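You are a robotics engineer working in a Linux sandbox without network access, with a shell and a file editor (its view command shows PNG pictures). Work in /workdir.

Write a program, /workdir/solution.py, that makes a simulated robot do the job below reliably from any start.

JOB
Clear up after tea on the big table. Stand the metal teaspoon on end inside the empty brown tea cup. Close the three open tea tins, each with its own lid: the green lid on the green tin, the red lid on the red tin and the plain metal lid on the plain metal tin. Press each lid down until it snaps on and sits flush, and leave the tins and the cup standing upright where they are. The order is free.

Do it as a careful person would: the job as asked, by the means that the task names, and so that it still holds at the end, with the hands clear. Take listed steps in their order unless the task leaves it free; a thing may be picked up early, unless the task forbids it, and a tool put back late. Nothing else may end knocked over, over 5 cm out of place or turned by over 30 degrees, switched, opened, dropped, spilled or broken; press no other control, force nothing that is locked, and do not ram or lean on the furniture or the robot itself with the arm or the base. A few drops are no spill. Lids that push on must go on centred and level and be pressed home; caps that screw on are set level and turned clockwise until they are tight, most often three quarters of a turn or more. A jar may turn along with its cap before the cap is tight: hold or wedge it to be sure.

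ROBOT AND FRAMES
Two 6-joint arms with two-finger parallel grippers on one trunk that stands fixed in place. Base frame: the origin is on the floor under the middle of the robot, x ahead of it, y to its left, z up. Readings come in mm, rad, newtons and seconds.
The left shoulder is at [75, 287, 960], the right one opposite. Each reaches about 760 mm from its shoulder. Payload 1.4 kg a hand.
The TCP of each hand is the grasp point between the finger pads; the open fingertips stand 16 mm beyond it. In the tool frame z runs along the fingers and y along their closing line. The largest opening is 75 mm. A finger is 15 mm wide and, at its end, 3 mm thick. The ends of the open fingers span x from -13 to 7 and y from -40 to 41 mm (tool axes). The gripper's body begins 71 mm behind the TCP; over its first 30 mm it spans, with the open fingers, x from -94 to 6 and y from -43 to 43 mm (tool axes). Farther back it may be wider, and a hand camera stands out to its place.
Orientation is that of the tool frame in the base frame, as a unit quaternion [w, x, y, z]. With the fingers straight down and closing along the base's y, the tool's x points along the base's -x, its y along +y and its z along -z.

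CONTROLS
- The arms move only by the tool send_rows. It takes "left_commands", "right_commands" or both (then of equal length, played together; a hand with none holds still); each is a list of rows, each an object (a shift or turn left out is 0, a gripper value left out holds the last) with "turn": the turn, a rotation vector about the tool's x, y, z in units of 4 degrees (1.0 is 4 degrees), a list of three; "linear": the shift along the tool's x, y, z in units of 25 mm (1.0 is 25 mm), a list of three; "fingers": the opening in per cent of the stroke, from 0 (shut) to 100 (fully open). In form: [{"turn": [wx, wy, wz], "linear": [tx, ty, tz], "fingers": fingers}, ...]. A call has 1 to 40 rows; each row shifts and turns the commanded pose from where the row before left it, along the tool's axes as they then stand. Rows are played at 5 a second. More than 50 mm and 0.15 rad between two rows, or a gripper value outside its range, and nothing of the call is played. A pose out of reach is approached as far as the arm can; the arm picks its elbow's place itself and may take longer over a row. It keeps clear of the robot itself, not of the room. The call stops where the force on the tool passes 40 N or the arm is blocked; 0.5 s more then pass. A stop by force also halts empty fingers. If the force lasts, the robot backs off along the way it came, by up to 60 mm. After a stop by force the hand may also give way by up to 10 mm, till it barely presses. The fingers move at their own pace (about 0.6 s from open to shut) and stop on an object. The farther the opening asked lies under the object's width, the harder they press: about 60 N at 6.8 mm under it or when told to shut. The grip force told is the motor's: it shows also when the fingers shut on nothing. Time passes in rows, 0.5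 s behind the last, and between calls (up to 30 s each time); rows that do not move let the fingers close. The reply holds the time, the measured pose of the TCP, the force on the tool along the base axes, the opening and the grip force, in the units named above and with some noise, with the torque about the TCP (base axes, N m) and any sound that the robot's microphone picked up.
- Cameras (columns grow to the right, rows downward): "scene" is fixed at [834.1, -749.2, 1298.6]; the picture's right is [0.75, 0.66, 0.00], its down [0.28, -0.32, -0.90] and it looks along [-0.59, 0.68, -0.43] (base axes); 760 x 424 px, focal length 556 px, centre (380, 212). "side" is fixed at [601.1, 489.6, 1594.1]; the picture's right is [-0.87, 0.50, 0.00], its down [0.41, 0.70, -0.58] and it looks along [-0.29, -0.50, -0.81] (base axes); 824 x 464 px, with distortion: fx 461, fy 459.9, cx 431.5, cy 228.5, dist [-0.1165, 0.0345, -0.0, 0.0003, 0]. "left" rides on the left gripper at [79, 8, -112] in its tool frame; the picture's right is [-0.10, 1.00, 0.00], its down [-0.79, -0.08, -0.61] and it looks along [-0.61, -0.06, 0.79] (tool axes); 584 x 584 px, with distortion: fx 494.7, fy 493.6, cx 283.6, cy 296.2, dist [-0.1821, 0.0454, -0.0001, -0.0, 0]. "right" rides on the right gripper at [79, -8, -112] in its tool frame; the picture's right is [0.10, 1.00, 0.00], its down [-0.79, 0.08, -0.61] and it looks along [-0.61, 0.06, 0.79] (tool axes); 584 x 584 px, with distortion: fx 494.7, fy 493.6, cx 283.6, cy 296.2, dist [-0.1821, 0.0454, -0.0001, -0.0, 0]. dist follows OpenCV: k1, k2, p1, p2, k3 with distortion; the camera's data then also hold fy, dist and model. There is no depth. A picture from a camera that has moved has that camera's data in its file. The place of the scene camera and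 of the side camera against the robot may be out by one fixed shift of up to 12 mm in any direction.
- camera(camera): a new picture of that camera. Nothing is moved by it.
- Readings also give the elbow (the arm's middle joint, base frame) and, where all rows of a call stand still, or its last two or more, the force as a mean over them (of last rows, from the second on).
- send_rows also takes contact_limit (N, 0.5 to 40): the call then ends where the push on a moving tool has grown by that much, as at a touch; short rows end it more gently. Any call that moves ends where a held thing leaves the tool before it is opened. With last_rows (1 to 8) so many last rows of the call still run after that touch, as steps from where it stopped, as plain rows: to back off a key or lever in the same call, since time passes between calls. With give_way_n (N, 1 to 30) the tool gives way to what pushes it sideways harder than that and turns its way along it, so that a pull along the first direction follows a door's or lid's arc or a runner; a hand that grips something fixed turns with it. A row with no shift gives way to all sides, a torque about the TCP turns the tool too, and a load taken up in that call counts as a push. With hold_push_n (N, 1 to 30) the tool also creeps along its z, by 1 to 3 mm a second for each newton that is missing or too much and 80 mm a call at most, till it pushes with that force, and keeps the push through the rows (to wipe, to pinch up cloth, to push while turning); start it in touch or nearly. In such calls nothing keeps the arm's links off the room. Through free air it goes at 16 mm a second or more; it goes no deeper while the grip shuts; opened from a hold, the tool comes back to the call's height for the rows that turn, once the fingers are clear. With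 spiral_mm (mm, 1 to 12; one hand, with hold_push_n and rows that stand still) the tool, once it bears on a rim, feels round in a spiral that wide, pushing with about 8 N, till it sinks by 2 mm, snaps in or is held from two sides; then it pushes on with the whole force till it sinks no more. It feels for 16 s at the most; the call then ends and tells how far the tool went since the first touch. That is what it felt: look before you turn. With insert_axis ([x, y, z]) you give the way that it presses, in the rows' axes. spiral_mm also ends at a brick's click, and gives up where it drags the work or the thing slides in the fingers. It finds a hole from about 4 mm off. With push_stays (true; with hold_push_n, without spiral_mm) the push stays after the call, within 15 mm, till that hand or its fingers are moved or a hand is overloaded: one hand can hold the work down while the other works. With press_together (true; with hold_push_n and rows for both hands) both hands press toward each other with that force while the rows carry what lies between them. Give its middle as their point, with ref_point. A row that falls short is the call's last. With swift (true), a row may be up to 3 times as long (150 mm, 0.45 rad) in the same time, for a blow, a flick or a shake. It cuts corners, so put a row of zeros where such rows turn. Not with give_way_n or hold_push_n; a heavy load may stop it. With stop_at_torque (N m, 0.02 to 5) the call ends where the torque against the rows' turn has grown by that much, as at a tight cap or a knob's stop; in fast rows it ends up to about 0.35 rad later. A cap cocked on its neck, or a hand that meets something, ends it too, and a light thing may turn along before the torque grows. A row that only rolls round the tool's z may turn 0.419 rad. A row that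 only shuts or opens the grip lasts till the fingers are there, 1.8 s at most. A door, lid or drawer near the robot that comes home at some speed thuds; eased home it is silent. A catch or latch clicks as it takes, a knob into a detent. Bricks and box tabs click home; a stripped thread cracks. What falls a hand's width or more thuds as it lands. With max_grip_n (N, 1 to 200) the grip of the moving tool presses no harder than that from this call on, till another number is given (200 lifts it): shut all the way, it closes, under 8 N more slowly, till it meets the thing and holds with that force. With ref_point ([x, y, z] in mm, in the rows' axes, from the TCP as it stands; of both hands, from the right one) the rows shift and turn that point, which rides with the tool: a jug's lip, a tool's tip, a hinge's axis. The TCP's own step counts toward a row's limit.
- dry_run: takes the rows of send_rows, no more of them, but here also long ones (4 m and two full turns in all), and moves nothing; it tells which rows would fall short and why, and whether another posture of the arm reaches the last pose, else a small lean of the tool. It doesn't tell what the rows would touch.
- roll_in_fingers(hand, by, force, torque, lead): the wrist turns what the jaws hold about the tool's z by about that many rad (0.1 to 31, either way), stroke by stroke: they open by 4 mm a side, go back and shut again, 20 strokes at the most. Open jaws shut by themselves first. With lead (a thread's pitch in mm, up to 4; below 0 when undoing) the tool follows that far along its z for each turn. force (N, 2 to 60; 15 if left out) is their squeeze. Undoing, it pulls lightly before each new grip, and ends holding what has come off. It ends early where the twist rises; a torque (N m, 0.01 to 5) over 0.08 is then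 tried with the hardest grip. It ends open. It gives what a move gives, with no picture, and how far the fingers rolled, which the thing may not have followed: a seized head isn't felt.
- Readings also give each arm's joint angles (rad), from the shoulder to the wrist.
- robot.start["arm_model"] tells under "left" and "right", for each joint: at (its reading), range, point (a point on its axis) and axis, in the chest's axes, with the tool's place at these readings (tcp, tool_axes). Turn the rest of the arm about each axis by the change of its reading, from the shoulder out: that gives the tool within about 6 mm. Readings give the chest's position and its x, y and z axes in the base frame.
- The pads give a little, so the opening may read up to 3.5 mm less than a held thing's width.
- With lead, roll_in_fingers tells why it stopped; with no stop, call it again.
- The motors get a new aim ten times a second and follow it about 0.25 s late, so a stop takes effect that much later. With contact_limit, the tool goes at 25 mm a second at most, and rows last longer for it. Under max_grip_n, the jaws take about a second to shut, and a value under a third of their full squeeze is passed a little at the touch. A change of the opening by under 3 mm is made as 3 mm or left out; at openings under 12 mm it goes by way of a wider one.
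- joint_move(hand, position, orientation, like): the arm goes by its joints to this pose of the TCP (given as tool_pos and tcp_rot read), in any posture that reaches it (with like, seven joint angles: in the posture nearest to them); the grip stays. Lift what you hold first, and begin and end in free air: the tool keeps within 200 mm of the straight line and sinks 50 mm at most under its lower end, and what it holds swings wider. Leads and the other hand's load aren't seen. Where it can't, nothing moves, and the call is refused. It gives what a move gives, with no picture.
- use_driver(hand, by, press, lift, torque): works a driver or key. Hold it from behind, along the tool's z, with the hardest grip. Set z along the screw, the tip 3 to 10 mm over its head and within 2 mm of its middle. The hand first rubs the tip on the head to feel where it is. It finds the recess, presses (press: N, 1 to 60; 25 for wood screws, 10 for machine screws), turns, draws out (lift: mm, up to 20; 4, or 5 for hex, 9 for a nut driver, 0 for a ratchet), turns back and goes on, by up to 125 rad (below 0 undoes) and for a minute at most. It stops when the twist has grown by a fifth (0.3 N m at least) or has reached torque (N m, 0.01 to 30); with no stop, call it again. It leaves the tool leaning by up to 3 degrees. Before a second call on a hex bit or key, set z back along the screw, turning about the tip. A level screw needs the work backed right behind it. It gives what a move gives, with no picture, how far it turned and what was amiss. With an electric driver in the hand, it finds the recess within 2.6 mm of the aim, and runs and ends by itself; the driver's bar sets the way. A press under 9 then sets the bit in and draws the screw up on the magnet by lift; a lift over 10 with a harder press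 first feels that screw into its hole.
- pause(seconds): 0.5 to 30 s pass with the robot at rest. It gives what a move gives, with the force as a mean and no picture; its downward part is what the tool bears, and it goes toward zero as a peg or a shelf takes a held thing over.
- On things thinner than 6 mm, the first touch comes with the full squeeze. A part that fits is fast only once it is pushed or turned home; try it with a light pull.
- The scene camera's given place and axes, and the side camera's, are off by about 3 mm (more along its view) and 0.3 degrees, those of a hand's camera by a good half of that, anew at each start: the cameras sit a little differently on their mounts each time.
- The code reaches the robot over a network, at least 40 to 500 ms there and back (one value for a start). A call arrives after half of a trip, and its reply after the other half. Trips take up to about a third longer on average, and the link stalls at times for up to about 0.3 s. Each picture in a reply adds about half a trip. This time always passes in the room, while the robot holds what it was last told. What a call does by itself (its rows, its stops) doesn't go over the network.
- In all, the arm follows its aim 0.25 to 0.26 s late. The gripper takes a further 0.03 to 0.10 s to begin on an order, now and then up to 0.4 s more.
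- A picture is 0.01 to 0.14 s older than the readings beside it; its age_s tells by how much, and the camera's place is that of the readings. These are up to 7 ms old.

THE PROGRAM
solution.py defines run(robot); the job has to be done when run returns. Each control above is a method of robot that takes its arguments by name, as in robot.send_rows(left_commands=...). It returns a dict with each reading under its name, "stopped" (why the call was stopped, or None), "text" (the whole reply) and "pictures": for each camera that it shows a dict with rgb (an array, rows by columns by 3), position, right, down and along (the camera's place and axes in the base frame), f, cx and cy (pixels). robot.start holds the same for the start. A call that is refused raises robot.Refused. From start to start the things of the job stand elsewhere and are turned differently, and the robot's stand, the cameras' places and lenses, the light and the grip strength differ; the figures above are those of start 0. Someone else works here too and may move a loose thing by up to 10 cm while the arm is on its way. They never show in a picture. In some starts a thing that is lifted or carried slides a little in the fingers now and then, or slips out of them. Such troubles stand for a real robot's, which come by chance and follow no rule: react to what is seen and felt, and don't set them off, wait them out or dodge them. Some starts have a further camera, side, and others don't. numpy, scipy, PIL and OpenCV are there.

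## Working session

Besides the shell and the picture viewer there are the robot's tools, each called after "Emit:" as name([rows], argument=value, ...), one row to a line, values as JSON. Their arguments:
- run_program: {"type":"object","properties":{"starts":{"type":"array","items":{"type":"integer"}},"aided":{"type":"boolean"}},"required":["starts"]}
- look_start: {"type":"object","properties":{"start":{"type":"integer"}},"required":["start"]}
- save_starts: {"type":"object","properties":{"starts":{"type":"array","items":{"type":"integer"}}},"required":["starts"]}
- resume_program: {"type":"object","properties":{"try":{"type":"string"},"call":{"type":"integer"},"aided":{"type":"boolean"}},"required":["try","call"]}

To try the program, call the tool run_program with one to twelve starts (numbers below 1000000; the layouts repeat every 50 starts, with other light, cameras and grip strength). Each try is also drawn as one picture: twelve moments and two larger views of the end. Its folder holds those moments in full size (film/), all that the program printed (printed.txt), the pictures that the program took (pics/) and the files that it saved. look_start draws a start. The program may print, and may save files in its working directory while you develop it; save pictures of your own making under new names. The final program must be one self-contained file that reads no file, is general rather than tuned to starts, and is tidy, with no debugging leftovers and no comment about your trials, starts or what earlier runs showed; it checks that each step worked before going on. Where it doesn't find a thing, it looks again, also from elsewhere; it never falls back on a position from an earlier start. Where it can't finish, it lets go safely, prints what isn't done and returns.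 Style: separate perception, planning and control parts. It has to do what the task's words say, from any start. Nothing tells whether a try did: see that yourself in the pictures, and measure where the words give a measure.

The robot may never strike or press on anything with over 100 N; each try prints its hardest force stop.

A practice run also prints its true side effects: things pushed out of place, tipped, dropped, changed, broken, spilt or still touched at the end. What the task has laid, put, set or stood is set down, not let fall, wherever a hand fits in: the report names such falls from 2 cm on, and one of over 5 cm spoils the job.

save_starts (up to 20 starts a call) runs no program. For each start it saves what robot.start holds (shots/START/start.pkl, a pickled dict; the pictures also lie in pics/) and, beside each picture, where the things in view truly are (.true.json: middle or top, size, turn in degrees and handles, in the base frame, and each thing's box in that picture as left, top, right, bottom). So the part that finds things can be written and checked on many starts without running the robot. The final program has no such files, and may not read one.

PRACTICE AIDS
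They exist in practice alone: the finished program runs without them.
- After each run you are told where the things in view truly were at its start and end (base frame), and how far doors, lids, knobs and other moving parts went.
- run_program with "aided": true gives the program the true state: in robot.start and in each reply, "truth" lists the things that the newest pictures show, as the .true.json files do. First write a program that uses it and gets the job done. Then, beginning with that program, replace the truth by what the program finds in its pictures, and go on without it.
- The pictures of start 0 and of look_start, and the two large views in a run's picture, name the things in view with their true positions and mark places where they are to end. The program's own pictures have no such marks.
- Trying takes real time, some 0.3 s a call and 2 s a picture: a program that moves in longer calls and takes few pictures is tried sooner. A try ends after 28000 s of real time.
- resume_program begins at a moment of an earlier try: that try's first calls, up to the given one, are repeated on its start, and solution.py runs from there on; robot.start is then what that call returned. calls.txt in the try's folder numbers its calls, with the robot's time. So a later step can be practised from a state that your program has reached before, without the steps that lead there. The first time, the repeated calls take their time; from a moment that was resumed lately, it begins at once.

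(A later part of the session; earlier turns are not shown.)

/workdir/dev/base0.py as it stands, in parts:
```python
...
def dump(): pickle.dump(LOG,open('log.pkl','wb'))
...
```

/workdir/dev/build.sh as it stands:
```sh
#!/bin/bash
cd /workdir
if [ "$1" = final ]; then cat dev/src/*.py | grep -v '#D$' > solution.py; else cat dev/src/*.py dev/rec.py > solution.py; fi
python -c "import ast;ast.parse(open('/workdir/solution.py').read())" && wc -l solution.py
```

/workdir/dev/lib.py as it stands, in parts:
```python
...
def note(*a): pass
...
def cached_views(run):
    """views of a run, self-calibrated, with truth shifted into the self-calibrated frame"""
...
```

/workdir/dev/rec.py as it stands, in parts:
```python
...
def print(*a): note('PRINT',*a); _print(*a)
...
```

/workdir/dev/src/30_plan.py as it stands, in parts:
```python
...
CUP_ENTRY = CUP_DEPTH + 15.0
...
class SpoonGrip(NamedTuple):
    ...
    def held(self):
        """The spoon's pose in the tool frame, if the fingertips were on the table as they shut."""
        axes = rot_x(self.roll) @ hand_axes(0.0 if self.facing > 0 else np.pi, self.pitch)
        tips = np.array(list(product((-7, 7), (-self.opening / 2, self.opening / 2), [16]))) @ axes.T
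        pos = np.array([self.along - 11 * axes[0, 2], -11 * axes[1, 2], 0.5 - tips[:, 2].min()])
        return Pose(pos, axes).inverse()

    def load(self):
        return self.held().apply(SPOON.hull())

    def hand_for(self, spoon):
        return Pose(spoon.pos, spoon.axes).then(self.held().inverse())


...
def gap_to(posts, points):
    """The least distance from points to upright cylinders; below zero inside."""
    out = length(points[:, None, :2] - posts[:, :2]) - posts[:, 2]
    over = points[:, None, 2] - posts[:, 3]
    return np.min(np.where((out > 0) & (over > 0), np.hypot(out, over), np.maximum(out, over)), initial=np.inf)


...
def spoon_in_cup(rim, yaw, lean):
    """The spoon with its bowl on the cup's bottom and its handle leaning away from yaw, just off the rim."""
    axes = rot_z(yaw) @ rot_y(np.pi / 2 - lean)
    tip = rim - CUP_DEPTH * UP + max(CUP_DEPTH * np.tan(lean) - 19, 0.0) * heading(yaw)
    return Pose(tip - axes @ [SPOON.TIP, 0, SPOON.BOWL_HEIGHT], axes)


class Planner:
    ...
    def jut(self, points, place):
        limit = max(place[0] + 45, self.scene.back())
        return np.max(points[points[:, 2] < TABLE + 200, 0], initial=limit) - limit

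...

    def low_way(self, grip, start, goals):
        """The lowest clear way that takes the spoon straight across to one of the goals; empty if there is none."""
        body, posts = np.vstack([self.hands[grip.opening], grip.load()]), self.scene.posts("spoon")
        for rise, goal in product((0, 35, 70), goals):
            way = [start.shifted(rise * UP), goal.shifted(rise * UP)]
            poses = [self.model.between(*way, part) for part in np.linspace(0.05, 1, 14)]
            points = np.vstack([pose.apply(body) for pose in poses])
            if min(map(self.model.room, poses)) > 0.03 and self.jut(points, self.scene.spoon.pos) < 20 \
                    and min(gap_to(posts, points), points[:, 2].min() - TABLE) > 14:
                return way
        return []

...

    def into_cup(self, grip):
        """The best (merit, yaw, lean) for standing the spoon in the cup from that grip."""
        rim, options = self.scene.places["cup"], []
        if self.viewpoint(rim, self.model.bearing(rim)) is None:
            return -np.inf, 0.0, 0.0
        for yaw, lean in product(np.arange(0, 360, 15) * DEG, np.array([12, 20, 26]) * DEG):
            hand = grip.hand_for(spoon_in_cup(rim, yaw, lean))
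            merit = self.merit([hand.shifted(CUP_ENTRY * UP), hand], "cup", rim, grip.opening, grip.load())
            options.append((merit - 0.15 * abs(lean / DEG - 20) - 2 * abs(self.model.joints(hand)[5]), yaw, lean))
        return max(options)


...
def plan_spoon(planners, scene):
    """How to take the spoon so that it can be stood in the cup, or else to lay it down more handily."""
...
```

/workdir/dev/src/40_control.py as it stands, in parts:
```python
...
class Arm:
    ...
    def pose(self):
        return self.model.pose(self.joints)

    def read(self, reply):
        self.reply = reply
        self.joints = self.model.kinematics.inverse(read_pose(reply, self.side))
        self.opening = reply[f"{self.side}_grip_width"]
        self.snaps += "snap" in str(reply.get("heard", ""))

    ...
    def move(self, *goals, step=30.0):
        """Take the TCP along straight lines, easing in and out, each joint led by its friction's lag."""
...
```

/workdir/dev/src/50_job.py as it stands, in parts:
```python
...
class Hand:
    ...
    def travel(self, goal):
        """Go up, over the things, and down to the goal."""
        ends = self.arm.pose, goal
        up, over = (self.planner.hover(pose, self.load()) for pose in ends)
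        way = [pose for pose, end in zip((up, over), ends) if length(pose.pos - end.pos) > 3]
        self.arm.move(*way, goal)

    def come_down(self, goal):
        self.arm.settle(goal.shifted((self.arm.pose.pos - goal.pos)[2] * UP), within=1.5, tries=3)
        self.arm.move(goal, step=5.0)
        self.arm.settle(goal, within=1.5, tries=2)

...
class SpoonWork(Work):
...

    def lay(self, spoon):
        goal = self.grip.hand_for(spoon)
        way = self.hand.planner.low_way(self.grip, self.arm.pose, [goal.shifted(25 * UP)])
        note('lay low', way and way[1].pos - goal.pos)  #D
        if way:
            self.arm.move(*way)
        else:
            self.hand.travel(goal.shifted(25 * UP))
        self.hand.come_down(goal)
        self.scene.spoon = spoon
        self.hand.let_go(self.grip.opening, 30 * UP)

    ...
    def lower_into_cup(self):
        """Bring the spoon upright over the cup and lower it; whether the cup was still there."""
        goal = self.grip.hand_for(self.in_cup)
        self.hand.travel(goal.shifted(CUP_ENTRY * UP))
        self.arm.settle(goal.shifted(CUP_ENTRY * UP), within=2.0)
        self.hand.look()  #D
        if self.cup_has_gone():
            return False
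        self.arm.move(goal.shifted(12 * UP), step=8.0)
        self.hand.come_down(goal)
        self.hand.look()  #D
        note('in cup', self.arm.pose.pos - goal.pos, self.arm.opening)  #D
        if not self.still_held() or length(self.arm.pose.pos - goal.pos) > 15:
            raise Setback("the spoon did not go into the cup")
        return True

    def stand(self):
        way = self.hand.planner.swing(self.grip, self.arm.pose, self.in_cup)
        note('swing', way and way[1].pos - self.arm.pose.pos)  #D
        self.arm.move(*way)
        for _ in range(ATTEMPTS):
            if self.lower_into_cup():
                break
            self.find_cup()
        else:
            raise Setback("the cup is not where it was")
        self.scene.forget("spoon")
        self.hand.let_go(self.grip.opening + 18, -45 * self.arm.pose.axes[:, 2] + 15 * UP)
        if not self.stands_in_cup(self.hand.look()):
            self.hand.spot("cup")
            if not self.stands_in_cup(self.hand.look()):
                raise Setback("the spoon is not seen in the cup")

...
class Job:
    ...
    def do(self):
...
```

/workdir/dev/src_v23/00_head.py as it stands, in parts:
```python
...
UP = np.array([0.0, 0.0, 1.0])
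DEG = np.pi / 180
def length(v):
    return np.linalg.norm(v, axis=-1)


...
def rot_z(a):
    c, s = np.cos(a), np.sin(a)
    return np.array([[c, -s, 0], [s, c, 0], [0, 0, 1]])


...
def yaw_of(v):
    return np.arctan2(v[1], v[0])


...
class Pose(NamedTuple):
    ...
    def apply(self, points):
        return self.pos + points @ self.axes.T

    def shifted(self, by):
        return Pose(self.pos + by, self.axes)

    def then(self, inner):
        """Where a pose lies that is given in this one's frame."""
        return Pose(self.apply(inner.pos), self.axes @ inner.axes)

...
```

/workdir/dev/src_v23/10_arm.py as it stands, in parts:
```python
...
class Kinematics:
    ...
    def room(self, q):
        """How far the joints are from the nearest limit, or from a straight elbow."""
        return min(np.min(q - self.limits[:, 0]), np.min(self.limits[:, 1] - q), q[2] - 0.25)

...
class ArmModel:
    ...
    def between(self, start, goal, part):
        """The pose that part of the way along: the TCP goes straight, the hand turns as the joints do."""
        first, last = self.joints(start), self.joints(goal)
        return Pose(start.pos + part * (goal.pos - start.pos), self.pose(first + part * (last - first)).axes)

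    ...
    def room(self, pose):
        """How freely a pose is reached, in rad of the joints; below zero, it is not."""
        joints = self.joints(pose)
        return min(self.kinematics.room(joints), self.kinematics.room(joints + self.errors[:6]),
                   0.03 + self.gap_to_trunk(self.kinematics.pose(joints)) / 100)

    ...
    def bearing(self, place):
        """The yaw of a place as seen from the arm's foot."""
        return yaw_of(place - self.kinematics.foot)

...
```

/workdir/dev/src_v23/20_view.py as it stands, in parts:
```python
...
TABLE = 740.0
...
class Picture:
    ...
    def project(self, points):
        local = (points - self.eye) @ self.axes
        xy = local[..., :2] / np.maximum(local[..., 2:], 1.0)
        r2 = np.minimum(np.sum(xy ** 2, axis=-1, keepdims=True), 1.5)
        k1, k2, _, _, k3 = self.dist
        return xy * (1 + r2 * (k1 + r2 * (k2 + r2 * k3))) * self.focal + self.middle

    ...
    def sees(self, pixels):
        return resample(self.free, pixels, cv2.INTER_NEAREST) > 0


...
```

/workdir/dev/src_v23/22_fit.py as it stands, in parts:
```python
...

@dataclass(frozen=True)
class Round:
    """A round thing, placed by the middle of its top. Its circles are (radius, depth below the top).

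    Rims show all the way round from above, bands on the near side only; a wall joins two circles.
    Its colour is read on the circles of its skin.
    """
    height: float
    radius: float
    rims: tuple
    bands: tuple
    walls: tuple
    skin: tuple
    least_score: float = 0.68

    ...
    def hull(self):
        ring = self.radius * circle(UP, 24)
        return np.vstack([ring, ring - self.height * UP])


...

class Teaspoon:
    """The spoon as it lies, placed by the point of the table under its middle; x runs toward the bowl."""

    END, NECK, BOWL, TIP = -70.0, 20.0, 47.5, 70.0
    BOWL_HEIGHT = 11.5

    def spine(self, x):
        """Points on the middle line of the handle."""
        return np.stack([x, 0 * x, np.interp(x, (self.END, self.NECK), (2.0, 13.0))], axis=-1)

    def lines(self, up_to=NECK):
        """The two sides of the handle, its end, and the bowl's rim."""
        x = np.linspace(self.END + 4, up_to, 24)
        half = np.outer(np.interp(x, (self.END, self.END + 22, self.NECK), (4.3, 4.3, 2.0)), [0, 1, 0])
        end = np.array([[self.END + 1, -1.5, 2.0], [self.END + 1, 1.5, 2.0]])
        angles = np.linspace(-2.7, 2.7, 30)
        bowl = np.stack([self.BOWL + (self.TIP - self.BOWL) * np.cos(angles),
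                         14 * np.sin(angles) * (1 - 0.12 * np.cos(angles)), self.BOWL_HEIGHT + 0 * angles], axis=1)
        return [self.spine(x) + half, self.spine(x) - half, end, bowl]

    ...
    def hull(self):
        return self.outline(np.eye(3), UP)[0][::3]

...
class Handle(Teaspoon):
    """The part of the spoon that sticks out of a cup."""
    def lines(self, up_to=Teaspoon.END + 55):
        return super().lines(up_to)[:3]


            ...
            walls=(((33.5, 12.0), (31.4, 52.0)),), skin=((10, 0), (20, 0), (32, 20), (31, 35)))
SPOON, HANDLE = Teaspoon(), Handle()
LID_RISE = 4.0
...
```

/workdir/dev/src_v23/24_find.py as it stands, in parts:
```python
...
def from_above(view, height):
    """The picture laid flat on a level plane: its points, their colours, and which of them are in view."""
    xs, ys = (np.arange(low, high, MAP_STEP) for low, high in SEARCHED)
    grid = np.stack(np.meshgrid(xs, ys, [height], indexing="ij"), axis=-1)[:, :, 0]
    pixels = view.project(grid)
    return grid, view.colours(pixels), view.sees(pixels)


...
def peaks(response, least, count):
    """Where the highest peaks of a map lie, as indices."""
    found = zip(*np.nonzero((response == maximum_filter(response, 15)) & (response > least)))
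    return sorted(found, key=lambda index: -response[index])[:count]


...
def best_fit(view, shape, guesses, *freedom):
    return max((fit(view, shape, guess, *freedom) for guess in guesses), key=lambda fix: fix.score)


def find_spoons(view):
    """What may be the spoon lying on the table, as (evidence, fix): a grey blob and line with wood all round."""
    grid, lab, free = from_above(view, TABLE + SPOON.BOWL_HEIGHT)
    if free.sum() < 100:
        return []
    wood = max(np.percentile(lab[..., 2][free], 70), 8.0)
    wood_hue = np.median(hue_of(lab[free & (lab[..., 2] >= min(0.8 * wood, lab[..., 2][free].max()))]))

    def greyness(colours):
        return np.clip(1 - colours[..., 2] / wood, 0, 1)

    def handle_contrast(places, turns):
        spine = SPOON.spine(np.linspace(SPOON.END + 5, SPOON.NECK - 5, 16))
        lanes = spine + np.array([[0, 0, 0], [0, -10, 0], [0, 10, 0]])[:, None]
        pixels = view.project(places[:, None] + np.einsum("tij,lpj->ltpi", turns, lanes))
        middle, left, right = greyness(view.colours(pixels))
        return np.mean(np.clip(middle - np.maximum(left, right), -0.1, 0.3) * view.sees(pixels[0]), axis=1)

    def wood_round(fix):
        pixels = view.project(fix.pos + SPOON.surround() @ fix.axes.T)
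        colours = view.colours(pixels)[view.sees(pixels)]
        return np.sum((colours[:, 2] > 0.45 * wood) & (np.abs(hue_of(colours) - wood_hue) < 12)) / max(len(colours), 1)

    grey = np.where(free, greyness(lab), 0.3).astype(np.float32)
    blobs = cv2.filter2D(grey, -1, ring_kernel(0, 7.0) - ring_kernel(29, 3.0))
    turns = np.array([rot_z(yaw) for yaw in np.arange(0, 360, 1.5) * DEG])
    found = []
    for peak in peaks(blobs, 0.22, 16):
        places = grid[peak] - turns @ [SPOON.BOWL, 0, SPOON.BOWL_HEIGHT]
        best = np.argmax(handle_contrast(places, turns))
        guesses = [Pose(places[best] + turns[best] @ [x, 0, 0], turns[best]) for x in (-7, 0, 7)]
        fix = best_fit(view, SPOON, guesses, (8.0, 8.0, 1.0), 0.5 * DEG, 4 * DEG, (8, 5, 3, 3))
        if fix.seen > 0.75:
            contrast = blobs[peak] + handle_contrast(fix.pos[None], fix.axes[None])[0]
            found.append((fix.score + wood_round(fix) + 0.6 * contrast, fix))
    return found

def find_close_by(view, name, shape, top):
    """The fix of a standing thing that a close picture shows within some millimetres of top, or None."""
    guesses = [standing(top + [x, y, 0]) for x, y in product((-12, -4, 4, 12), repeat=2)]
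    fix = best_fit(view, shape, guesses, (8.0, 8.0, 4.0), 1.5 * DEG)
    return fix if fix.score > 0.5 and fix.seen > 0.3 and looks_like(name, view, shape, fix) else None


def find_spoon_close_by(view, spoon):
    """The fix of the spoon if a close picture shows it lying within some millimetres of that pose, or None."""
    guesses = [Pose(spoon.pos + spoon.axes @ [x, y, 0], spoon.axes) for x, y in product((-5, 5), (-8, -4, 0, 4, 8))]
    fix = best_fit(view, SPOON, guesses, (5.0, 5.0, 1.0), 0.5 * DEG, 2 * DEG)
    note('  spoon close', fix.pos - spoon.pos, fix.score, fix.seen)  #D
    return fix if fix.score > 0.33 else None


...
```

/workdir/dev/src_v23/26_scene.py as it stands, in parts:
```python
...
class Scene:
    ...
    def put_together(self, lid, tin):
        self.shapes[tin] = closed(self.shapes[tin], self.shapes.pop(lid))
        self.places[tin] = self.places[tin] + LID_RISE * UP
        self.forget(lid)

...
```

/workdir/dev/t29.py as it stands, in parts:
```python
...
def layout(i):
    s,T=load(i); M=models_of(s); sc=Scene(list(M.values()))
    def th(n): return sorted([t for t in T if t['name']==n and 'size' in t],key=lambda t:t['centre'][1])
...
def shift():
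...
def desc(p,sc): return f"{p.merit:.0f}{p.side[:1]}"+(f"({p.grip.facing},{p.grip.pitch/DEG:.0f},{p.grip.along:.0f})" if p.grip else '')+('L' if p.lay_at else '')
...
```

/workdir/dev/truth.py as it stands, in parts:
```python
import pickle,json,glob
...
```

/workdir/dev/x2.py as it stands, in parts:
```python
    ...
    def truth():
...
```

```bash
cd /workdir && python - <<'E'
p='dev/src/22_fit.py'; s=open(p).read()
old=s[s.index("class Teaspoon:"):s.index("    def lines(self, up_to=NECK):")]
new='''@dataclass(frozen=True)
class Teaspoon:
    """The spoon as it lies, placed by the point of the table under its middle; x runs toward the bowl."""
    end_height: float
    neck_height: float
    bowl_height: float

    END, NECK, BOWL, TIP = -70.0, 20.0, 47.5, 70.0

    def spine(self, x):
        """Points on the middle line of the handle."""
        return np.stack([x, 0 * x, np.interp(x, (self.END, self.NECK), (self.end_height, self.neck_height))], axis=-1)

'''
s=s.replace(old,new)
s=s.replace("end = np.array([[self.END + 1, -1.5, 2.0], [self.END + 1, 1.5, 2.0]])","end = np.array([[self.END + 1, y, self.end_height] for y in (-1.5, 1.5)])")
s=s.replace("self.BOWL_HEIGHT","self.bowl_height")
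s=s.replace("SPOON, HANDLE = Teaspoon(), Handle()","SPOON, UPTURNED_SPOON, HANDLE = Teaspoon(2.0, 13.0, 11.5), Teaspoon(22.0, 2.0, 3.5), Handle(2.0, 13.0, 11.5)")
open(p,'w').write(s)

p='dev/src/24_find.py'; s=open(p).read()
s=s.replace("from_above(view, TABLE + SPOON.BOWL_HEIGHT)","from_above(view, TABLE + SPOON.bowl_height)")
s=s.replace('''    def handle_contrast(places, turns):
        spine = SPOON.spine(''','''    def handle_contrast(shape, places, turns):
        spine = shape.spine(''')
old=s[s.index("    for peak in peaks(blobs, 0.22, 16):"):s.index("def find_close_by")]
new='''    for peak, shape in product(peaks(blobs, 0.22, 16), (SPOON, UPTURNED_SPOON)):
        places = grid[peak] - turns @ [SPOON.BOWL, 0, SPOON.bowl_height]
        best = np.argmax(handle_contrast(shape, places, turns))
        guesses = [Pose(places[best] + turns[best] @ [x, 0, 0], turns[best]) for x in (-7, 0, 7)]
        fix = best_fit(view, shape, guesses, (8.0, 8.0, 1.0), 0.5 * DEG, 4 * DEG, (8, 5, 3, 3))
        if fix.seen > 0.75:
            contrast = blobs[peak] + handle_contrast(shape, fix.pos[None], fix.axes[None])[0]
            found.append((fix.score + wood_round(fix) + 0.6 * contrast - 0.04 * (shape is not SPOON), fix))
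            fix.shape = shape  #D
    return found


'''
s=s.replace(old,new)
s=s.replace('''    fix = best_fit(view, SPOON, guesses, (5.0, 5.0, 1.0), 0.5 * DEG, 2 * DEG)
''','''    fixes = [best_fit(view, shape, guesses, (5.0, 5.0, 1.0), 0.5 * DEG, 2 * DEG) for shape in (SPOON, UPTURNED_SPOON)]
    fix = max(fixes, key=lambda fix: fix.score)
''')
open(p,'w').write(s)
p='dev/src/30_plan.py'; s=open(p).read()
s=s.replace("SPOON.BOWL_HEIGHT","SPOON.bowl_height")
open(p,'w').write(s)
E
grep -n BOWL_HEIGHT dev/src/*.py
cat > dev/t56.py <<'E'
exec(open('/workdir/dev/lib.py').read())
R=[]
for run in sys.argv[2:]:
    V=cached_views(run[5:]); n=0
    for v in V:
        t=v.truth.get('spoon')
        if v.eye[2]<1030 or v.opening<20: continue
        n+=1
        if n>45: break
        sp=Pose(np.r_[t['centre'][:2],TABLE]+v.shift,rot_z(t['yaw']*DEG)) if t and t['centre'][2]<750 and t['centre'][2]>740 else None
        vis=0 if sp is None else v.sees(v.project(sp.apply(SPOON.hull()))).mean()
        t0=time.time(); F=find_spoons(v); t0=time.time()-t0
        rows=[(e,f.shape is SPOON,f.pos[0],None if sp is None else np.r_[(f.pos-sp.pos)@sp.axes,yaw_of(f.axes[:,0]@sp.axes)/DEG]) for e,f in F]
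        R.append((run[5:],v.i,vis,t and t.get('tilt',0),t0,rows))
pickle.dump(R,open(sys.argv[1],'wb'))
E
(python dev/t56.py /tmp/s1.pkl runs/024_start13 runs/023_start5* > /tmp/o1 2>&1 &  python dev/t56.py /tmp/s2.pkl runs/023_start[67]* runs/019_start2[0-4] >/tmp/o2 2>&1; wait); tail -3 /tmp/o1 /tmp/o2
cat > dev/t57.py <<'E'
import pickle,numpy as np
np.set_printoptions(precision=2,suppress=True,linewidth=200)
R=pickle.load(open('/tmp/s1.pkl','rb'))+pickle.load(open('/tmp/s2.pkl','rb'))
print(len(R),np.mean([r[4] for r in R]))
ok=lambda x: x[3] is not None and np.hypot(*x[3][:2])<20 and abs(x[3][3])<12
for flip in (0,1):
    S=[r for r in R if r[2]>.95 and (r[3]>150)==flip]; B=[max(r[5],key=lambda x:x[0],default=None) for r in S]
    G=[b for b in B if b and ok(b) and b[0]>1.92]
    print('flip',flip,len(S),'found',len(G),'as face up',sum(b[1] for b in G),'ev',np.percentile([b[0] for b in G],[0,10,50]),'err95',np.percentile(np.abs([b[3] for b in G]),95,axis=0),'max',np.abs([b[3] for b in G]).max(0))
    print('   missed',[(r[0][-7:],r[1],b and round(b[0],2),b and ok(b)) for r,b in zip(S,B) if not(b and ok(b) and b[0]>1.92)][:14])
for r in R:
    b=max(r[5],key=lambda x:x[0],default=None)
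    if b and not ok(b) and b[0]>1.85: print('false',r[0],r[1],round(r[2],2),round(b[0],2),b[1],round(b[2]),b[3])
E
python dev/t57.py
```

```text
358 0.4074535669561205
flip 0 98 found 94 as face up 93 ev [1.92 2.11 2.25] err95 [3.13 2.92 0.26 2.09] max [5.04 6.09 0.3  6.21]
   missed [('start50', 152, np.float64(1.49), np.False_), ('start50', 154, np.float64(1.67), np.True_), ('start50', 156, np.float64(1.78), np.False_), ('start22', 159, np.float64(1.77), np.True_)]
flip 1 30 found 23 as face up 0 ev [1.95 1.99 2.09] err95 [3.48 2.57 0.13 1.47] max [4.06 2.9  0.14 1.99]
   missed [('start50', 200, np.float64(1.79), np.True_), ('start50', 204, np.float64(1.75), np.True_), ('start50', 220, np.float64(1.55), np.True_), ('start50', 224, np.float64(1.75), np.True_), ('start50', 240, np.float64(1.52), np.True_), ('start50', 244, np.float64(1.84), np.True_), ('start50', 260, np.float64(1.68), np.True_)]
false 023_start50 187 0.78 1.91 True 349 [ -1.05  -3.8   -0.08 -14.61]
false 023_start56 5 0.15 1.85 True 687 [-108.7   380.76    0.15 -107.63]
false 023_start64 19 0.22 1.87 True 683 [ 337.14   98.1     0.16 -164.3 ]
false 023_start71 188 0 1.85 True 702 None
false 023_start72 19 0.0 1.85 True 630 [  11.56 -346.53    0.01   85.94]
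false 019_start20 5 0.48 1.88 True 684 [-226.77  232.22   -0.06  -83.61]
false 019_start20 9 0.19 1.9 True 695 [-193.13  247.53   -0.08  -80.53]tail: option used in invalid context -- 3
```

```bash
cd /workdir && cat dev/t29.py dev/t42.py
```

```text
exec(open('/workdir/dev/lib.py').read())
from truth import load
rng=np.random.default_rng(1)
class FS:
    def __init__(s,p): s.p=p
    def measure(s): return s.p,np.zeros(3)
def layout(i):
    s,T=load(i); M=models_of(s); sc=Scene(list(M.values()))
    def th(n): return sorted([t for t in T if t['name']==n and 'size' in t],key=lambda t:t['centre'][1])
    D={'green lid':th('tea caddy lid')[0],'red lid':th('tea caddy lid')[1],'green tin':th('tea caddy')[0],'red tin':th('tea caddy')[1],'metal lid':th('tea tin lid')[0],'metal tin':th('tea tin')[0],'cup':th('brown tea cup')[0]}; sp=th('teaspoon')[0]
    for n,t in D.items(): sc.places[n]=np.r_[t['centre'][:2],TABLE+sc.shapes[n].height]
    sc.sightings=[FS(p) for p in sc.places.values()]
    sc.spoon=Pose(np.r_[sp['centre'][:2],TABLE],rot_z(sp['yaw']*DEG))
    return sc,[Planner(M[n],sc) for n in M]
def shift():
    return rng.uniform(55,100)*heading(rng.uniform(0,2*np.pi))
def desc(p,sc): return f"{p.merit:.0f}{p.side[:1]}"+(f"({p.grip.facing},{p.grip.pitch/DEG:.0f},{p.grip.along:.0f})" if p.grip else '')+('L' if p.lay_at else '')
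if __name__=='__main__':
  for i in range(int(sys.argv[1]),30,2):
    sc,P=layout(i)
    for c in ('green','red','metal'): sc.put_together(c+' lid',c+' tin')
    s0=sc.spoon; t0=time.time(); o=[desc(plan_spoon(P,sc),sc)]; t1=time.time()-t0
    while len(o)<5:
        sc.spoon=s0.shifted(shift() if (i,len(o))!=(11,1) else np.array([68,-3,0.]))
        pts=sc.spoon.apply(SPOON.hull())
        if gap_to(sc.posts('spoon'),pts)<8 or pts[:,0].min()<270: continue
        p=plan_spoon(P,sc); o.append(desc(p,sc)+(f' @{sc.spoon.pos[:2].round()}' if p.merit<3 else ''))
    print(i,' | '.join(o),f'{t1:.0f}s',flush=True)
exec(open('/workdir/dev/t29.py').read().split("if __name__")[0])
def go(sc,P):
    o=[]
    for k in range(2):
        p=plan_spoon(P,sc)
        if p.grip is None: return 'none'
        pl=[q for q in P if q.model.side==p.side][0]; start=p.grip.hand_for(sc.spoon).shifted(25*UP); o.append(desc(p,sc))
        if p.lay_at:
            g=p.grip.hand_for(p.lay_at).shifted(25*UP); w=pl.low_way(p.grip,start,[g]); o.append(f'r{(w[1].pos-g.pos)[2]:.0f}' if w else 'HIGH'); sc.spoon=p.lay_at
        else:
            m,yaw,lean=pl.into_cup(p.grip); turned=p.grip.hand_for(Pose(sc.spoon.pos,rot_z(yaw)))
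            t0=time.time(); w=pl.swing(p.grip,start,spoon_in_cup(sc.places['cup'],yaw,lean)); o.append(f'{time.time()-t0:.1f}s')
            o.append(f'{yaw/DEG:.0f}:'+(str((w[1].then(p.grip.held()).pos-sc.spoon.pos).round().astype(int)).replace(' ','_') if w else 'HIGH')); break
    return ' '.join(o)
for i in range(int(sys.argv[1]),30,2):
    sc,P=layout(i)
    for c in ('green','red','metal'): sc.put_together(c+' lid',c+' tin')
    s0=sc.spoon; o=[go(sc,P)]
    while len(o)<2:
        sc.spoon=s0.shifted(shift()); pts=sc.spoon.apply(SPOON.hull())
        if gap_to(sc.posts('spoon'),pts)<8 or pts[:,0].min()<270: continue
        o.append(go(sc,P))
    print(i,' | '.join(o),flush=True)
```

```bash
cd /workdir && python - <<'E'
p='dev/src/30_plan.py'; s=open(p).read()
old=s[s.index("    def low_way(self"):s.index("    def into_cup(self")]
new='''    def low_way(self, grip, start, goal, rises=(0, 15, 35, 70)):
        """The lowest clear way that takes the spoon from start across to over the goal; empty if there is none."""
        body, posts = np.vstack([self.hands[grip.opening], grip.load()]), self.scene.posts("spoon")
        lows = [pose.apply(body)[:, 2].min() for pose in (start, goal)]
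        farthest = max(self.scene.spoon.pos, self.scene.places["cup"], key=lambda place: place[0])
        for rise in rises:
            way = [pose.shifted((max(lows) + rise - low) * UP) for pose, low in zip((start, goal), lows)]
            if self.model.room(way[1]) > 0.03 and gap_to(posts, way[1].apply(body)) > 14:
                poses = [self.model.between(*way, part) for part in np.linspace(0.05, 1, 16)]
                points = np.vstack([pose.apply(body) for pose in poses])
                gap = min(gap_to(posts, points), points[:, 2].min() - TABLE)
                if gap > 14 and min(map(self.model.room, poses)) > 0.03 and self.jut(points, farthest) < 20:
                    return way
        return []

    def toward_cup(self, grip, start, in_cup):
        """A low way that brings the spoon level to near the cup, where it would stay on the table if it fell."""
        def safety(option):
            spoon, rise = option
            nearest_to_edge = spoon.apply(np.outer([0, 2 * SPOON.END], [1, 0, 0]))[:, 0].min()
            return nearest_to_edge - 0.15 * length(spoon.pos - in_cup.pos) - 0.5 * rise

        places = [np.append(in_cup.pos[:2] + shift, TABLE + 25) for shift in product(range(-180, 61, 30), range(-280, 121, 40))]
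        spoons = [Pose(place, rot_z(yaw_of(in_cup.axes[:, 0]) + self.model.bearing(place) - self.model.bearing(in_cup.pos)))
                  for place in places if place[0] > min(self.scene.spoon.pos[0], in_cup.pos[0]) - 45]
        entry = grip.hand_for(in_cup).shifted(CUP_ENTRY * UP)
        for spoon, rise in sorted(product(spoons, (0, 35, 70)), key=safety, reverse=True):
            way = self.low_way(grip, start, grip.hand_for(spoon), [rise])
            if way and self.low_way(grip, way[1], entry):
                return way
        return []

'''
s=s.replace(old,new)
open(p,'w').write(s)
E
cat > dev/t42.py <<'E'
exec(open('/workdir/dev/t29.py').read().split("if __name__")[0])
def low(p,pose): return pose.apply(p.grip.load())[:,2].min()-TABLE
def go(sc,P):
    o=[]
    for k in range(2):
        p=plan_spoon(P,sc)
        if p.grip is None: return 'none'
        pl=[q for q in P if q.model.side==p.side][0]; start=p.grip.hand_for(sc.spoon).shifted(25*UP); o.append(desc(p,sc))
        if p.lay_at:
            g=p.grip.hand_for(p.lay_at).shifted(25*UP); w=pl.low_way(p.grip,start,g); o.append(f'r{(w[1].pos-g.pos)[2]:.0f}' if w else 'HIGH'); sc.spoon=p.lay_at
        else:
            m,yaw,lean=pl.into_cup(p.grip); ic=spoon_in_cup(sc.places['cup'],yaw,lean)
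            t0=time.time(); w=pl.toward_cup(p.grip,start,ic); o.append(f'{time.time()-t0:.1f}s')
            at=w[1] if w else start; sp=at.then(p.grip.held()); w2=pl.low_way(p.grip,at,p.grip.hand_for(ic).shifted(CUP_ENTRY*UP))
            o.append(f"{'' if w else 'STAY '}edge{sp.pos[0]-edge:.0f} dy{sp.pos[1]-ic.pos[1]:.0f} yaw{yaw_of(sp.axes[:,0])/DEG:.0f} h{low(p,at):.0f} "+(f'H{low(p,w2[1]):.0f}' if w2 else 'HIGH')); break
    return ' '.join(o)
for i in range(int(sys.argv[1]),30,2):
    sc,P=layout(i); edge=sc.places['red lid'][0]-100
    for c in ('green','red','metal'): sc.put_together(c+' lid',c+' tin')
    s0=sc.spoon; o=[go(sc,P)]
    while len(o)<2:
        sc.spoon=s0.shifted(shift()); pts=sc.spoon.apply(SPOON.hull())
        if gap_to(sc.posts('spoon'),pts)<8 or pts[:,0].min()<edge: continue
        o.append(go(sc,P))
    print(i,' | '.join(o),flush=True)
E
(python dev/t42.py 0 >/tmp/o1 2>&1 & python dev/t42.py 1 > /tmp/o2 2>&1; wait); cat /tmp/o1 /tmp/o2
```

```text
0 12r(1,24,-10)L r0 15l(1,16,-42) 0.4s edge101 dy-280 yaw67 h27 H109 | 12l(-1,-8,-10)L r0 15l(1,16,-42) 0.2s edge131 dy-40 yaw98 h27 H109
2 16l(1,24,-28) 0.1s edge142 dy80 yaw90 h97 H110 | 16l(1,24,-28) 0.3s edge82 dy40 yaw81 h97 H110
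4 9l(1,32,-42) 0.1s STAY edge186 dy-337 yaw-6 h27 HIGH | 15l(1,16,-42) 0.4s edge143 dy-240 yaw73 h27 H129
6 15l(1,16,-42) 0.2s edge133 dy-200 yaw65 h27 H109 | 15l(1,16,-42) 0.3s edge133 dy-200 yaw65 h62 H109
8 12l(-1,-16,-28)L r0 15l(1,16,-42) 0.4s edge122 dy-200 yaw76 h62 H109 | 11l(1,8,-42) 0.2s edge152 dy0 yaw105 h97 H110
10 11l(1,-16,-28)L r0 14l(1,8,-42) 0.8s edge90 dy-280 yaw49 h97 H110 | 12l(1,-16,-10)L r0 15l(1,16,-42) 0.5s edge60 dy40 yaw92 h62 H109
12 10r(-1,24,-28)L HIGH 13l(1,8,-42) 0.1s edge164 dy40 yaw-100 h97 H110 | 2r(-1,32,8)L HIGH 13l(1,8,-42) 0.1s edge164 dy40 yaw-100 h97 H110
14 15l(1,24,-28) 0.3s STAY edge78 dy-278 yaw14 h27 H129 | 15l(1,24,-28) 0.1s STAY edge92 dy-360 yaw14 h27 H129
16 12r(-1,16,-10)L r0 15l(1,24,-28) 0.5s edge108 dy-160 yaw83 h62 H109 | 7r(-1,32,8)L r15 15l(1,24,-28) 0.6s STAY edge127 dy-319 yaw-90 h27 H129
18 15l(1,32,-28) 0.2s edge132 dy40 yaw94 h27 H109 | 15l(1,32,-28) 0.1s edge132 dy40 yaw94 h27 H109
20 15l(1,32,-28) 0.4s edge153 dy-160 yaw-111 h62 H109 | 15l(1,24,-28) 0.3s edge183 dy-40 yaw-95 h97 H110
22 9r(1,-16,8)L r70 16l(1,24,-28) 1.3s edge47 dy-80 yaw68 h62 H109 | 6l(-1,0,-10)L r70 9l(1,0,-42) 1.2s STAY edge84 dy-302 yaw-120 h27 H129
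24 15l(1,16,-42) 0.2s edge92 dy0 yaw104 h27 H109 | 10l(1,24,-28) 0.1s STAY edge118 dy-298 yaw21 h27 H164
26 15l(1,16,-42) 0.5s edge157 dy80 yaw-93 h62 H109 | 15l(1,16,-42) 0.5s edge157 dy-160 yaw-127 h97 H96
28 13r(-1,16,-10)L r0 16l(1,24,-28) 0.2s edge155 dy40 yaw-99 h97 H110 | 8r(-1,32,-10)L r15 16l(1,24,-28) 0.5s edge155 dy40 yaw-99 h97 H110
1 12r(-1,8,-10)L r0 15l(1,16,-42) 0.1s edge190 dy40 yaw-100 h27 H109 | 8r(-1,32,-10)L HIGH 15l(1,24,-28) 0.2s edge190 dy80 yaw-94 h62 H109
3 13r(-1,32,-10)L r0 16l(1,24,-28) 0.1s edge164 dy80 yaw-92 h97 H110 | 4r(-1,32,-10)L HIGH 14l(1,8,-42) 0.3s edge97 dy-200 yaw65 h27 H109
5 15l(1,32,-28) 0.3s edge110 dy40 yaw95 h62 H109 | 12l(1,0,-10)L r0 15l(1,32,-28) 0.9s STAY edge88 dy-353 yaw-90 h27 HIGH
7 11l(-1,0,-10)L r0 16l(1,16,-42) 0.7s edge151 dy-240 yaw73 h62 H129 | 12r(-1,24,-10)L r0 15l(1,8,-42) 0.2s edge151 dy-240 yaw72 h27 H129
9 16l(1,32,-28) 0.2s edge186 dy0 yaw-90 h97 H110 | 16l(1,32,-28) 0.2s edge186 dy0 yaw-90 h97 H110
11 12r(-1,32,-10)L r0 15l(1,24,-28) 0.4s STAY edge118 dy-190 yaw-90 h27 HIGH | -6r(-1,32,48)L HIGH 11r(-1,-16,-10)L r0
13 15l(1,16,-42) 0.3s edge187 dy0 yaw90 h97 H110 | 15l(1,16,-42) 0.6s edge97 dy-200 yaw61 h27 H109
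15 15l(1,16,-42) 0.2s edge152 dy-200 yaw79 h62 H109 | 15l(1,24,-28) 0.2s STAY edge133 dy-142 yaw-36 h27 H129
17 13l(-1,24,-10)L r35 16l(1,32,-28) 0.5s edge87 dy-80 yaw76 h97 H110 | 11r(1,-16,-10)L HIGH 16l(1,24,-28) 0.2s edge177 dy0 yaw-90 h97 H110
19 12r(1,-16,-28)L HIGH 15l(1,16,-42) 0.6s edge128 dy0 yaw-105 h97 H110 | 12l(-1,0,-10)L r0 15l(1,16,-42) 0.5s edge128 dy0 yaw-105 h97 H110
21 12l(1,-16,-28)L r0 15l(1,24,-28) 0.6s edge81 dy-200 yaw59 h62 H109 | 8r(-1,32,-10)L r0 15l(1,24,-28) 0.6s edge81 dy-280 yaw52 h62 H109
23 10r(1,-16,-28)L r0 13l(1,24,-28) 0.1s STAY edge98 dy-104 yaw60 h27 HIGH | 8l(-1,16,-10)L r15 11l(1,16,-28) 0.1s STAY edge93 dy-20 yaw-120 h27 H129
25 12l(-1,32,-10)L r0 15l(1,24,-28) 0.3s edge174 dy0 yaw106 h62 H109 | 12r(-1,-8,-10)L r70 15l(1,24,-28) 0.8s edge84 dy120 yaw126 h62 H109
27 15l(1,16,-42) 0.2s edge186 dy0 yaw-105 h97 H110 | 11l(1,32,-42) 0.1s STAY edge132 dy-430 yaw-58 h27 H164
29 13r(-1,32,-10)L r0 16l(1,24,-28) 0.2s edge164 dy40 yaw-99 h97 H110 | 1r(-1,16,8)L r0 15l(1,32,-42) 0.2s edge164 dy80 yaw-94 h97 H110
```

```bash
cd /workdir && python - <<'E'
p='dev/src/30_plan.py'; s=open(p).read()
old=s[s.index("    def toward_cup(self"):s.index("    def into_cup(self")]
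new='''    def toward_cup(self, grip, start, in_cup):
        """A low way that brings the spoon level toward the cup and farther onto the table; may be empty."""
        def safety(spoon, rise=0):
            nearest_to_edge = spoon.apply(np.outer([0, 2 * SPOON.END], [1, 0, 0]))[:, 0].min()
            return nearest_to_edge - 0.1 * length(spoon.pos - in_cup.pos) - rise

        turn = yaw_of(in_cup.axes[:, 0]) - self.model.bearing(in_cup.pos)
        shifts = product(range(-180, 61, 20), range(-320, 121, 40))
        places = [np.append(in_cup.pos[:2] + shift, TABLE + 25) for shift in shifts]
        spoons = [Pose(place, rot_z(self.model.bearing(place) + turn + more))
                  for place, more in product(places, (0, 20 * DEG, -20 * DEG))]
        options = [option for option in product(spoons, (0, 25)) if safety(*option) > safety(self.scene.spoon)]
        entry = grip.hand_for(in_cup).shifted(CUP_ENTRY * UP)
        for spoon, rise in sorted(options, key=lambda option: -safety(*option)):
            way = self.low_way(grip, start, grip.hand_for(spoon), [rise])
            if way and self.low_way(grip, way[1], entry):
                return way
        return []

'''
s=s.replace(old,new)
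open(p,'w').write(s)
E
(python dev/t42.py 0 >/tmp/o1 2>&1 & python dev/t42.py 1 > /tmp/o2 2>&1; wait); cat /tmp/o1 /tmp/o2 | sed 's/[0-9-]*[lr]([^)]*)//g'
```

```text
0 L r0  0.9s edge111 dy-280 yaw67 h27 H109 | L r0  0.3s edge131 dy-40 yaw98 h27 H109
2  0.3s edge112 dy-80 yaw63 h27 H109 |  0.3s STAY edge124 dy-299 yaw-63 h27 H109
4  0.9s edge133 dy-240 yaw52 h27 H129 |  0.7s edge133 dy-200 yaw77 h27 H109
6  0.4s edge103 dy-120 yaw71 h27 H109 |  0.6s edge143 dy-200 yaw45 h27 H129
8 L r0  0.6s STAY edge76 dy-253 yaw-90 h27 H129 |  0.2s edge122 dy-80 yaw93 h27 H109
10 L r0  0.4s STAY edge94 dy-162 yaw-120 h27 HIGH | L r0  0.6s STAY edge78 dy-256 yaw-90 h27 H164
12 L HIGH  0.2s edge144 dy-120 yaw-101 h52 H109 | L HIGH  0.2s edge144 dy-120 yaw-101 h52 H109
14  0.3s edge177 dy120 yaw117 h27 H109 |  0.4s edge137 dy-40 yaw96 h27 H109
16 L r0  0.6s edge98 dy0 yaw105 h52 H109 | L r15  0.3s STAY edge127 dy-319 yaw-90 h27 H129
18  0.2s edge142 dy40 yaw94 h27 H109 |  0.2s edge142 dy40 yaw94 h27 H109
20  0.3s edge193 dy-160 yaw-90 h52 H109 |  0.2s edge233 dy-160 yaw-90 h52 H109
22 L r70  0.6s STAY edge83 dy-323 yaw-90 h27 HIGH | L r70  0.8s STAY edge84 dy-302 yaw-120 h27 H129
24  0.4s edge92 dy0 yaw104 h27 H109 |  0.5s edge52 dy40 yaw91 h27 H109
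26  0.7s edge177 dy80 yaw-94 h52 H109 |  1.3s edge137 dy-160 yaw-108 h52 H109
28 L r0  0.3s edge125 dy-160 yaw-107 h27 H109 | L r15  0.3s edge125 dy-160 yaw-107 h27 H109
1 L r0  0.2s edge210 dy120 yaw-90 h27 H109 | L HIGH  0.3s edge170 dy80 yaw-94 h27 H109
3 L r0  0.3s edge104 dy-160 yaw-108 h27 H109 | L HIGH  0.1s STAY edge118 dy-207 yaw-90 h27 H129
5  0.7s STAY edge71 dy-285 yaw-116 h27 H129 | L r0  0.7s STAY edge88 dy-353 yaw-90 h27 HIGH
7 L r0  0.4s STAY edge87 dy-228 yaw-90 h27 H129 | L r0  0.3s edge151 dy-240 yaw72 h27 H129
9  0.4s edge146 dy-160 yaw-96 h52 H109 |  0.4s edge146 dy-160 yaw-96 h52 H109
11 L r0  0.2s STAY edge118 dy-190 yaw-90 h27 HIGH | L HIGH L r0
13  0.2s edge107 dy0 yaw88 h27 H109 |  0.8s edge107 dy-200 yaw62 h27 H109
15  0.3s edge92 dy40 yaw90 h27 H109 |  0.4s edge152 dy-200 yaw59 h27 H129
17 L r35  0.3s STAY edge87 dy-277 yaw-120 h27 H129 | L HIGH  0.3s edge167 dy-160 yaw-92 h52 H109
19 L HIGH  0.4s edge148 dy-160 yaw-105 h52 H109 | L r0  0.7s edge108 dy-120 yaw-102 h52 H109
21 L r0  0.3s STAY edge74 dy-237 yaw-90 h27 H129 | L r0  0.5s STAY edge124 dy-304 yaw-60 h27 HIGH
23 L r0  0.2s edge121 dy120 yaw80 h27 H109 | L r15  0.2s STAY edge93 dy-20 yaw-120 h27 H129
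25 L r0  0.2s edge154 dy0 yaw106 h27 H109 | L r70  0.9s edge94 dy40 yaw93 h52 H109
27  0.4s edge136 dy40 yaw-98 h27 H109 |  0.3s edge136 dy0 yaw-84 h27 H109
29 L r0  0.4s edge144 dy-160 yaw-107 h52 H109 | L r0  0.4s STAY edge130 dy-329 yaw-90 h27 H109
```

```bash
cd /workdir && python - <<'E'
p='dev/src/30_plan.py'; s=open(p).read()
s=s.replace('''    def low_way(self, grip, start, goal, rises=(0, 15, 35, 70)):
        """The lowest clear way that takes the spoon from start across to over the goal; empty if there is none."""''','''    def low_way(self, grip, start, goal, place, rises=(0, 15, 35, 70)):
        """The lowest clear way that takes the spoon from start to over a goal near place; empty if there is none."""''')
s=s.replace('''max(self.scene.spoon.pos, self.scene.places["cup"], key=lambda place: place[0])''','''np.maximum(self.scene.spoon.pos, place)''')
old=s[s.index('''        turn = yaw_of(in_cup.axes[:, 0]) - self.model'''):s.index("    def into_cup(self")]
new='''        def turned(place, more=0.0):
            """The spoon lying level, with the wrist rolled about as the cup needs it."""
            swing = self.model.bearing(place) - self.model.bearing(in_cup.pos)
            return Pose(np.append(place[:2], TABLE + 25), rot_z(yaw_of(in_cup.axes[:, 0]) + swing + more))

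        shifts = product(range(-180, 61, 20), range(-320, 121, 40), [0])
        spoons = [turned(in_cup.pos + shift, more) for shift, more in product(shifts, (0, 20 * DEG, -20 * DEG))]
        as_it_is = min(safety(self.scene.spoon), safety(turned(self.scene.spoon.pos)))
        options = [option for option in product(spoons, (0, 25)) if safety(*option) > as_it_is]
        entry = grip.hand_for(in_cup).shifted(CUP_ENTRY * UP)
        for spoon, rise in sorted(options, key=lambda option: -safety(*option)):
            way = self.low_way(grip, start, grip.hand_for(spoon), in_cup.pos, [rise])
            if way and self.low_way(grip, way[1], entry, in_cup.pos):
                return way
        return []

'''
s=s.replace(old,new)
open(p,'w').write(s)

p='dev/src/50_job.py'; s=open(p).read()
old=s[s.index("    def lay(self, spoon):"):s.index("        self.scene.spoon = spoon\n")]
new='''    def carry(self, spoon, over):
        """Bring the spoon that far over a pose, no higher than the things on the way need."""
        goal = self.grip.hand_for(spoon).shifted(over * UP)
        way = self.hand.planner.low_way(self.grip, self.arm.pose, goal, spoon.pos)
        note('carry low', way and way[1].pos - goal.pos)  #D
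        if way:
            self.arm.move(*way, goal)
        else:
            self.hand.travel(goal)

    def lay(self, spoon):
        self.carry(spoon, 25.0)
        self.hand.come_down(self.grip.hand_for(spoon))
'''
s=s.replace(old,new)
s=s.replace('''        self.hand.travel(goal.shifted(CUP_ENTRY * UP))
''','''        self.carry(self.in_cup, CUP_ENTRY)
''')
s=s.replace("self.hand.planner.swing(","self.hand.planner.toward_cup(")
open(p,'w').write(s)
E
sed -i 's/pl.low_way(p.grip,start,g)/pl.low_way(p.grip,start,g,p.lay_at.pos)/; s/shifted(CUP_ENTRY\*UP))/shifted(CUP_ENTRY*UP),ic.pos)/' dev/t42.py
(python dev/t42.py 0 >/tmp/o1 2>&1 & python dev/t42.py 1 > /tmp/o2 2>&1; wait); cat /tmp/o1 /tmp/o2 | sed 's/[0-9-]*[lr]([^)]*)//g' | grep "STAY\|Error"
```

```text
10 L r0  1.0s STAY edge94 dy-162 yaw-120 h27 HIGH | L r0  0.8s edge50 dy120 yaw90 h27 H109
16 L r0  0.7s edge98 dy0 yaw105 h52 H109 | L r15  0.9s STAY edge127 dy-319 yaw-90 h27 H129
22 L r70  1.6s STAY edge83 dy-323 yaw-90 h27 HIGH | L r70  1.6s STAY edge84 dy-302 yaw-120 h27 H129
3 L r0  0.4s edge104 dy-160 yaw-108 h27 H109 | L HIGH  0.2s STAY edge118 dy-207 yaw-90 h27 H129
11 L r0  0.5s STAY edge118 dy-190 yaw-90 h27 HIGH | L HIGH L r0
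17 L r35  2.6s STAY edge87 dy-277 yaw-120 h27 H129 | L HIGH  0.3s edge167 dy-160 yaw-92 h52 H109
21 L r0  1.3s edge31 dy0 yaw86 h52 H109 | L r0  0.8s STAY edge124 dy-304 yaw-60 h27 HIGH
23 L r0  0.2s edge121 dy120 yaw80 h27 H109 | L r15  0.3s STAY edge93 dy-20 yaw-120 h27 H129
29 L r0  0.4s edge144 dy-160 yaw-107 h52 H109 | L r0  0.4s STAY edge130 dy-329 yaw-90 h27 H109
```

```bash
cd /workdir && python - <<'E'
p='dev/src/30_plan.py'; s=open(p).read()
s=s.replace('''        options = [option for option in product(spoons, (0, 25)) if safety(*option) > as_it_is]
''','''        options = [(spoon, rise) for spoon, rise in product(spoons, (0, 25))
                   if safety(spoon, rise) > as_it_is and spoon.pos[0] > self.scene.spoon.pos[0] - 15]
''')
open(p,'w').write(s)
E
cat > dev/x8.py <<'E'

def _exp(robot):
    job=Job(robot); sc=job.scene
    job.do()
_run=_exp
E
bash dev/build.sh; rm -rf dev/src_v25; cp -r dev/src dev/src_v25
```

```text
1739 solution.py
```

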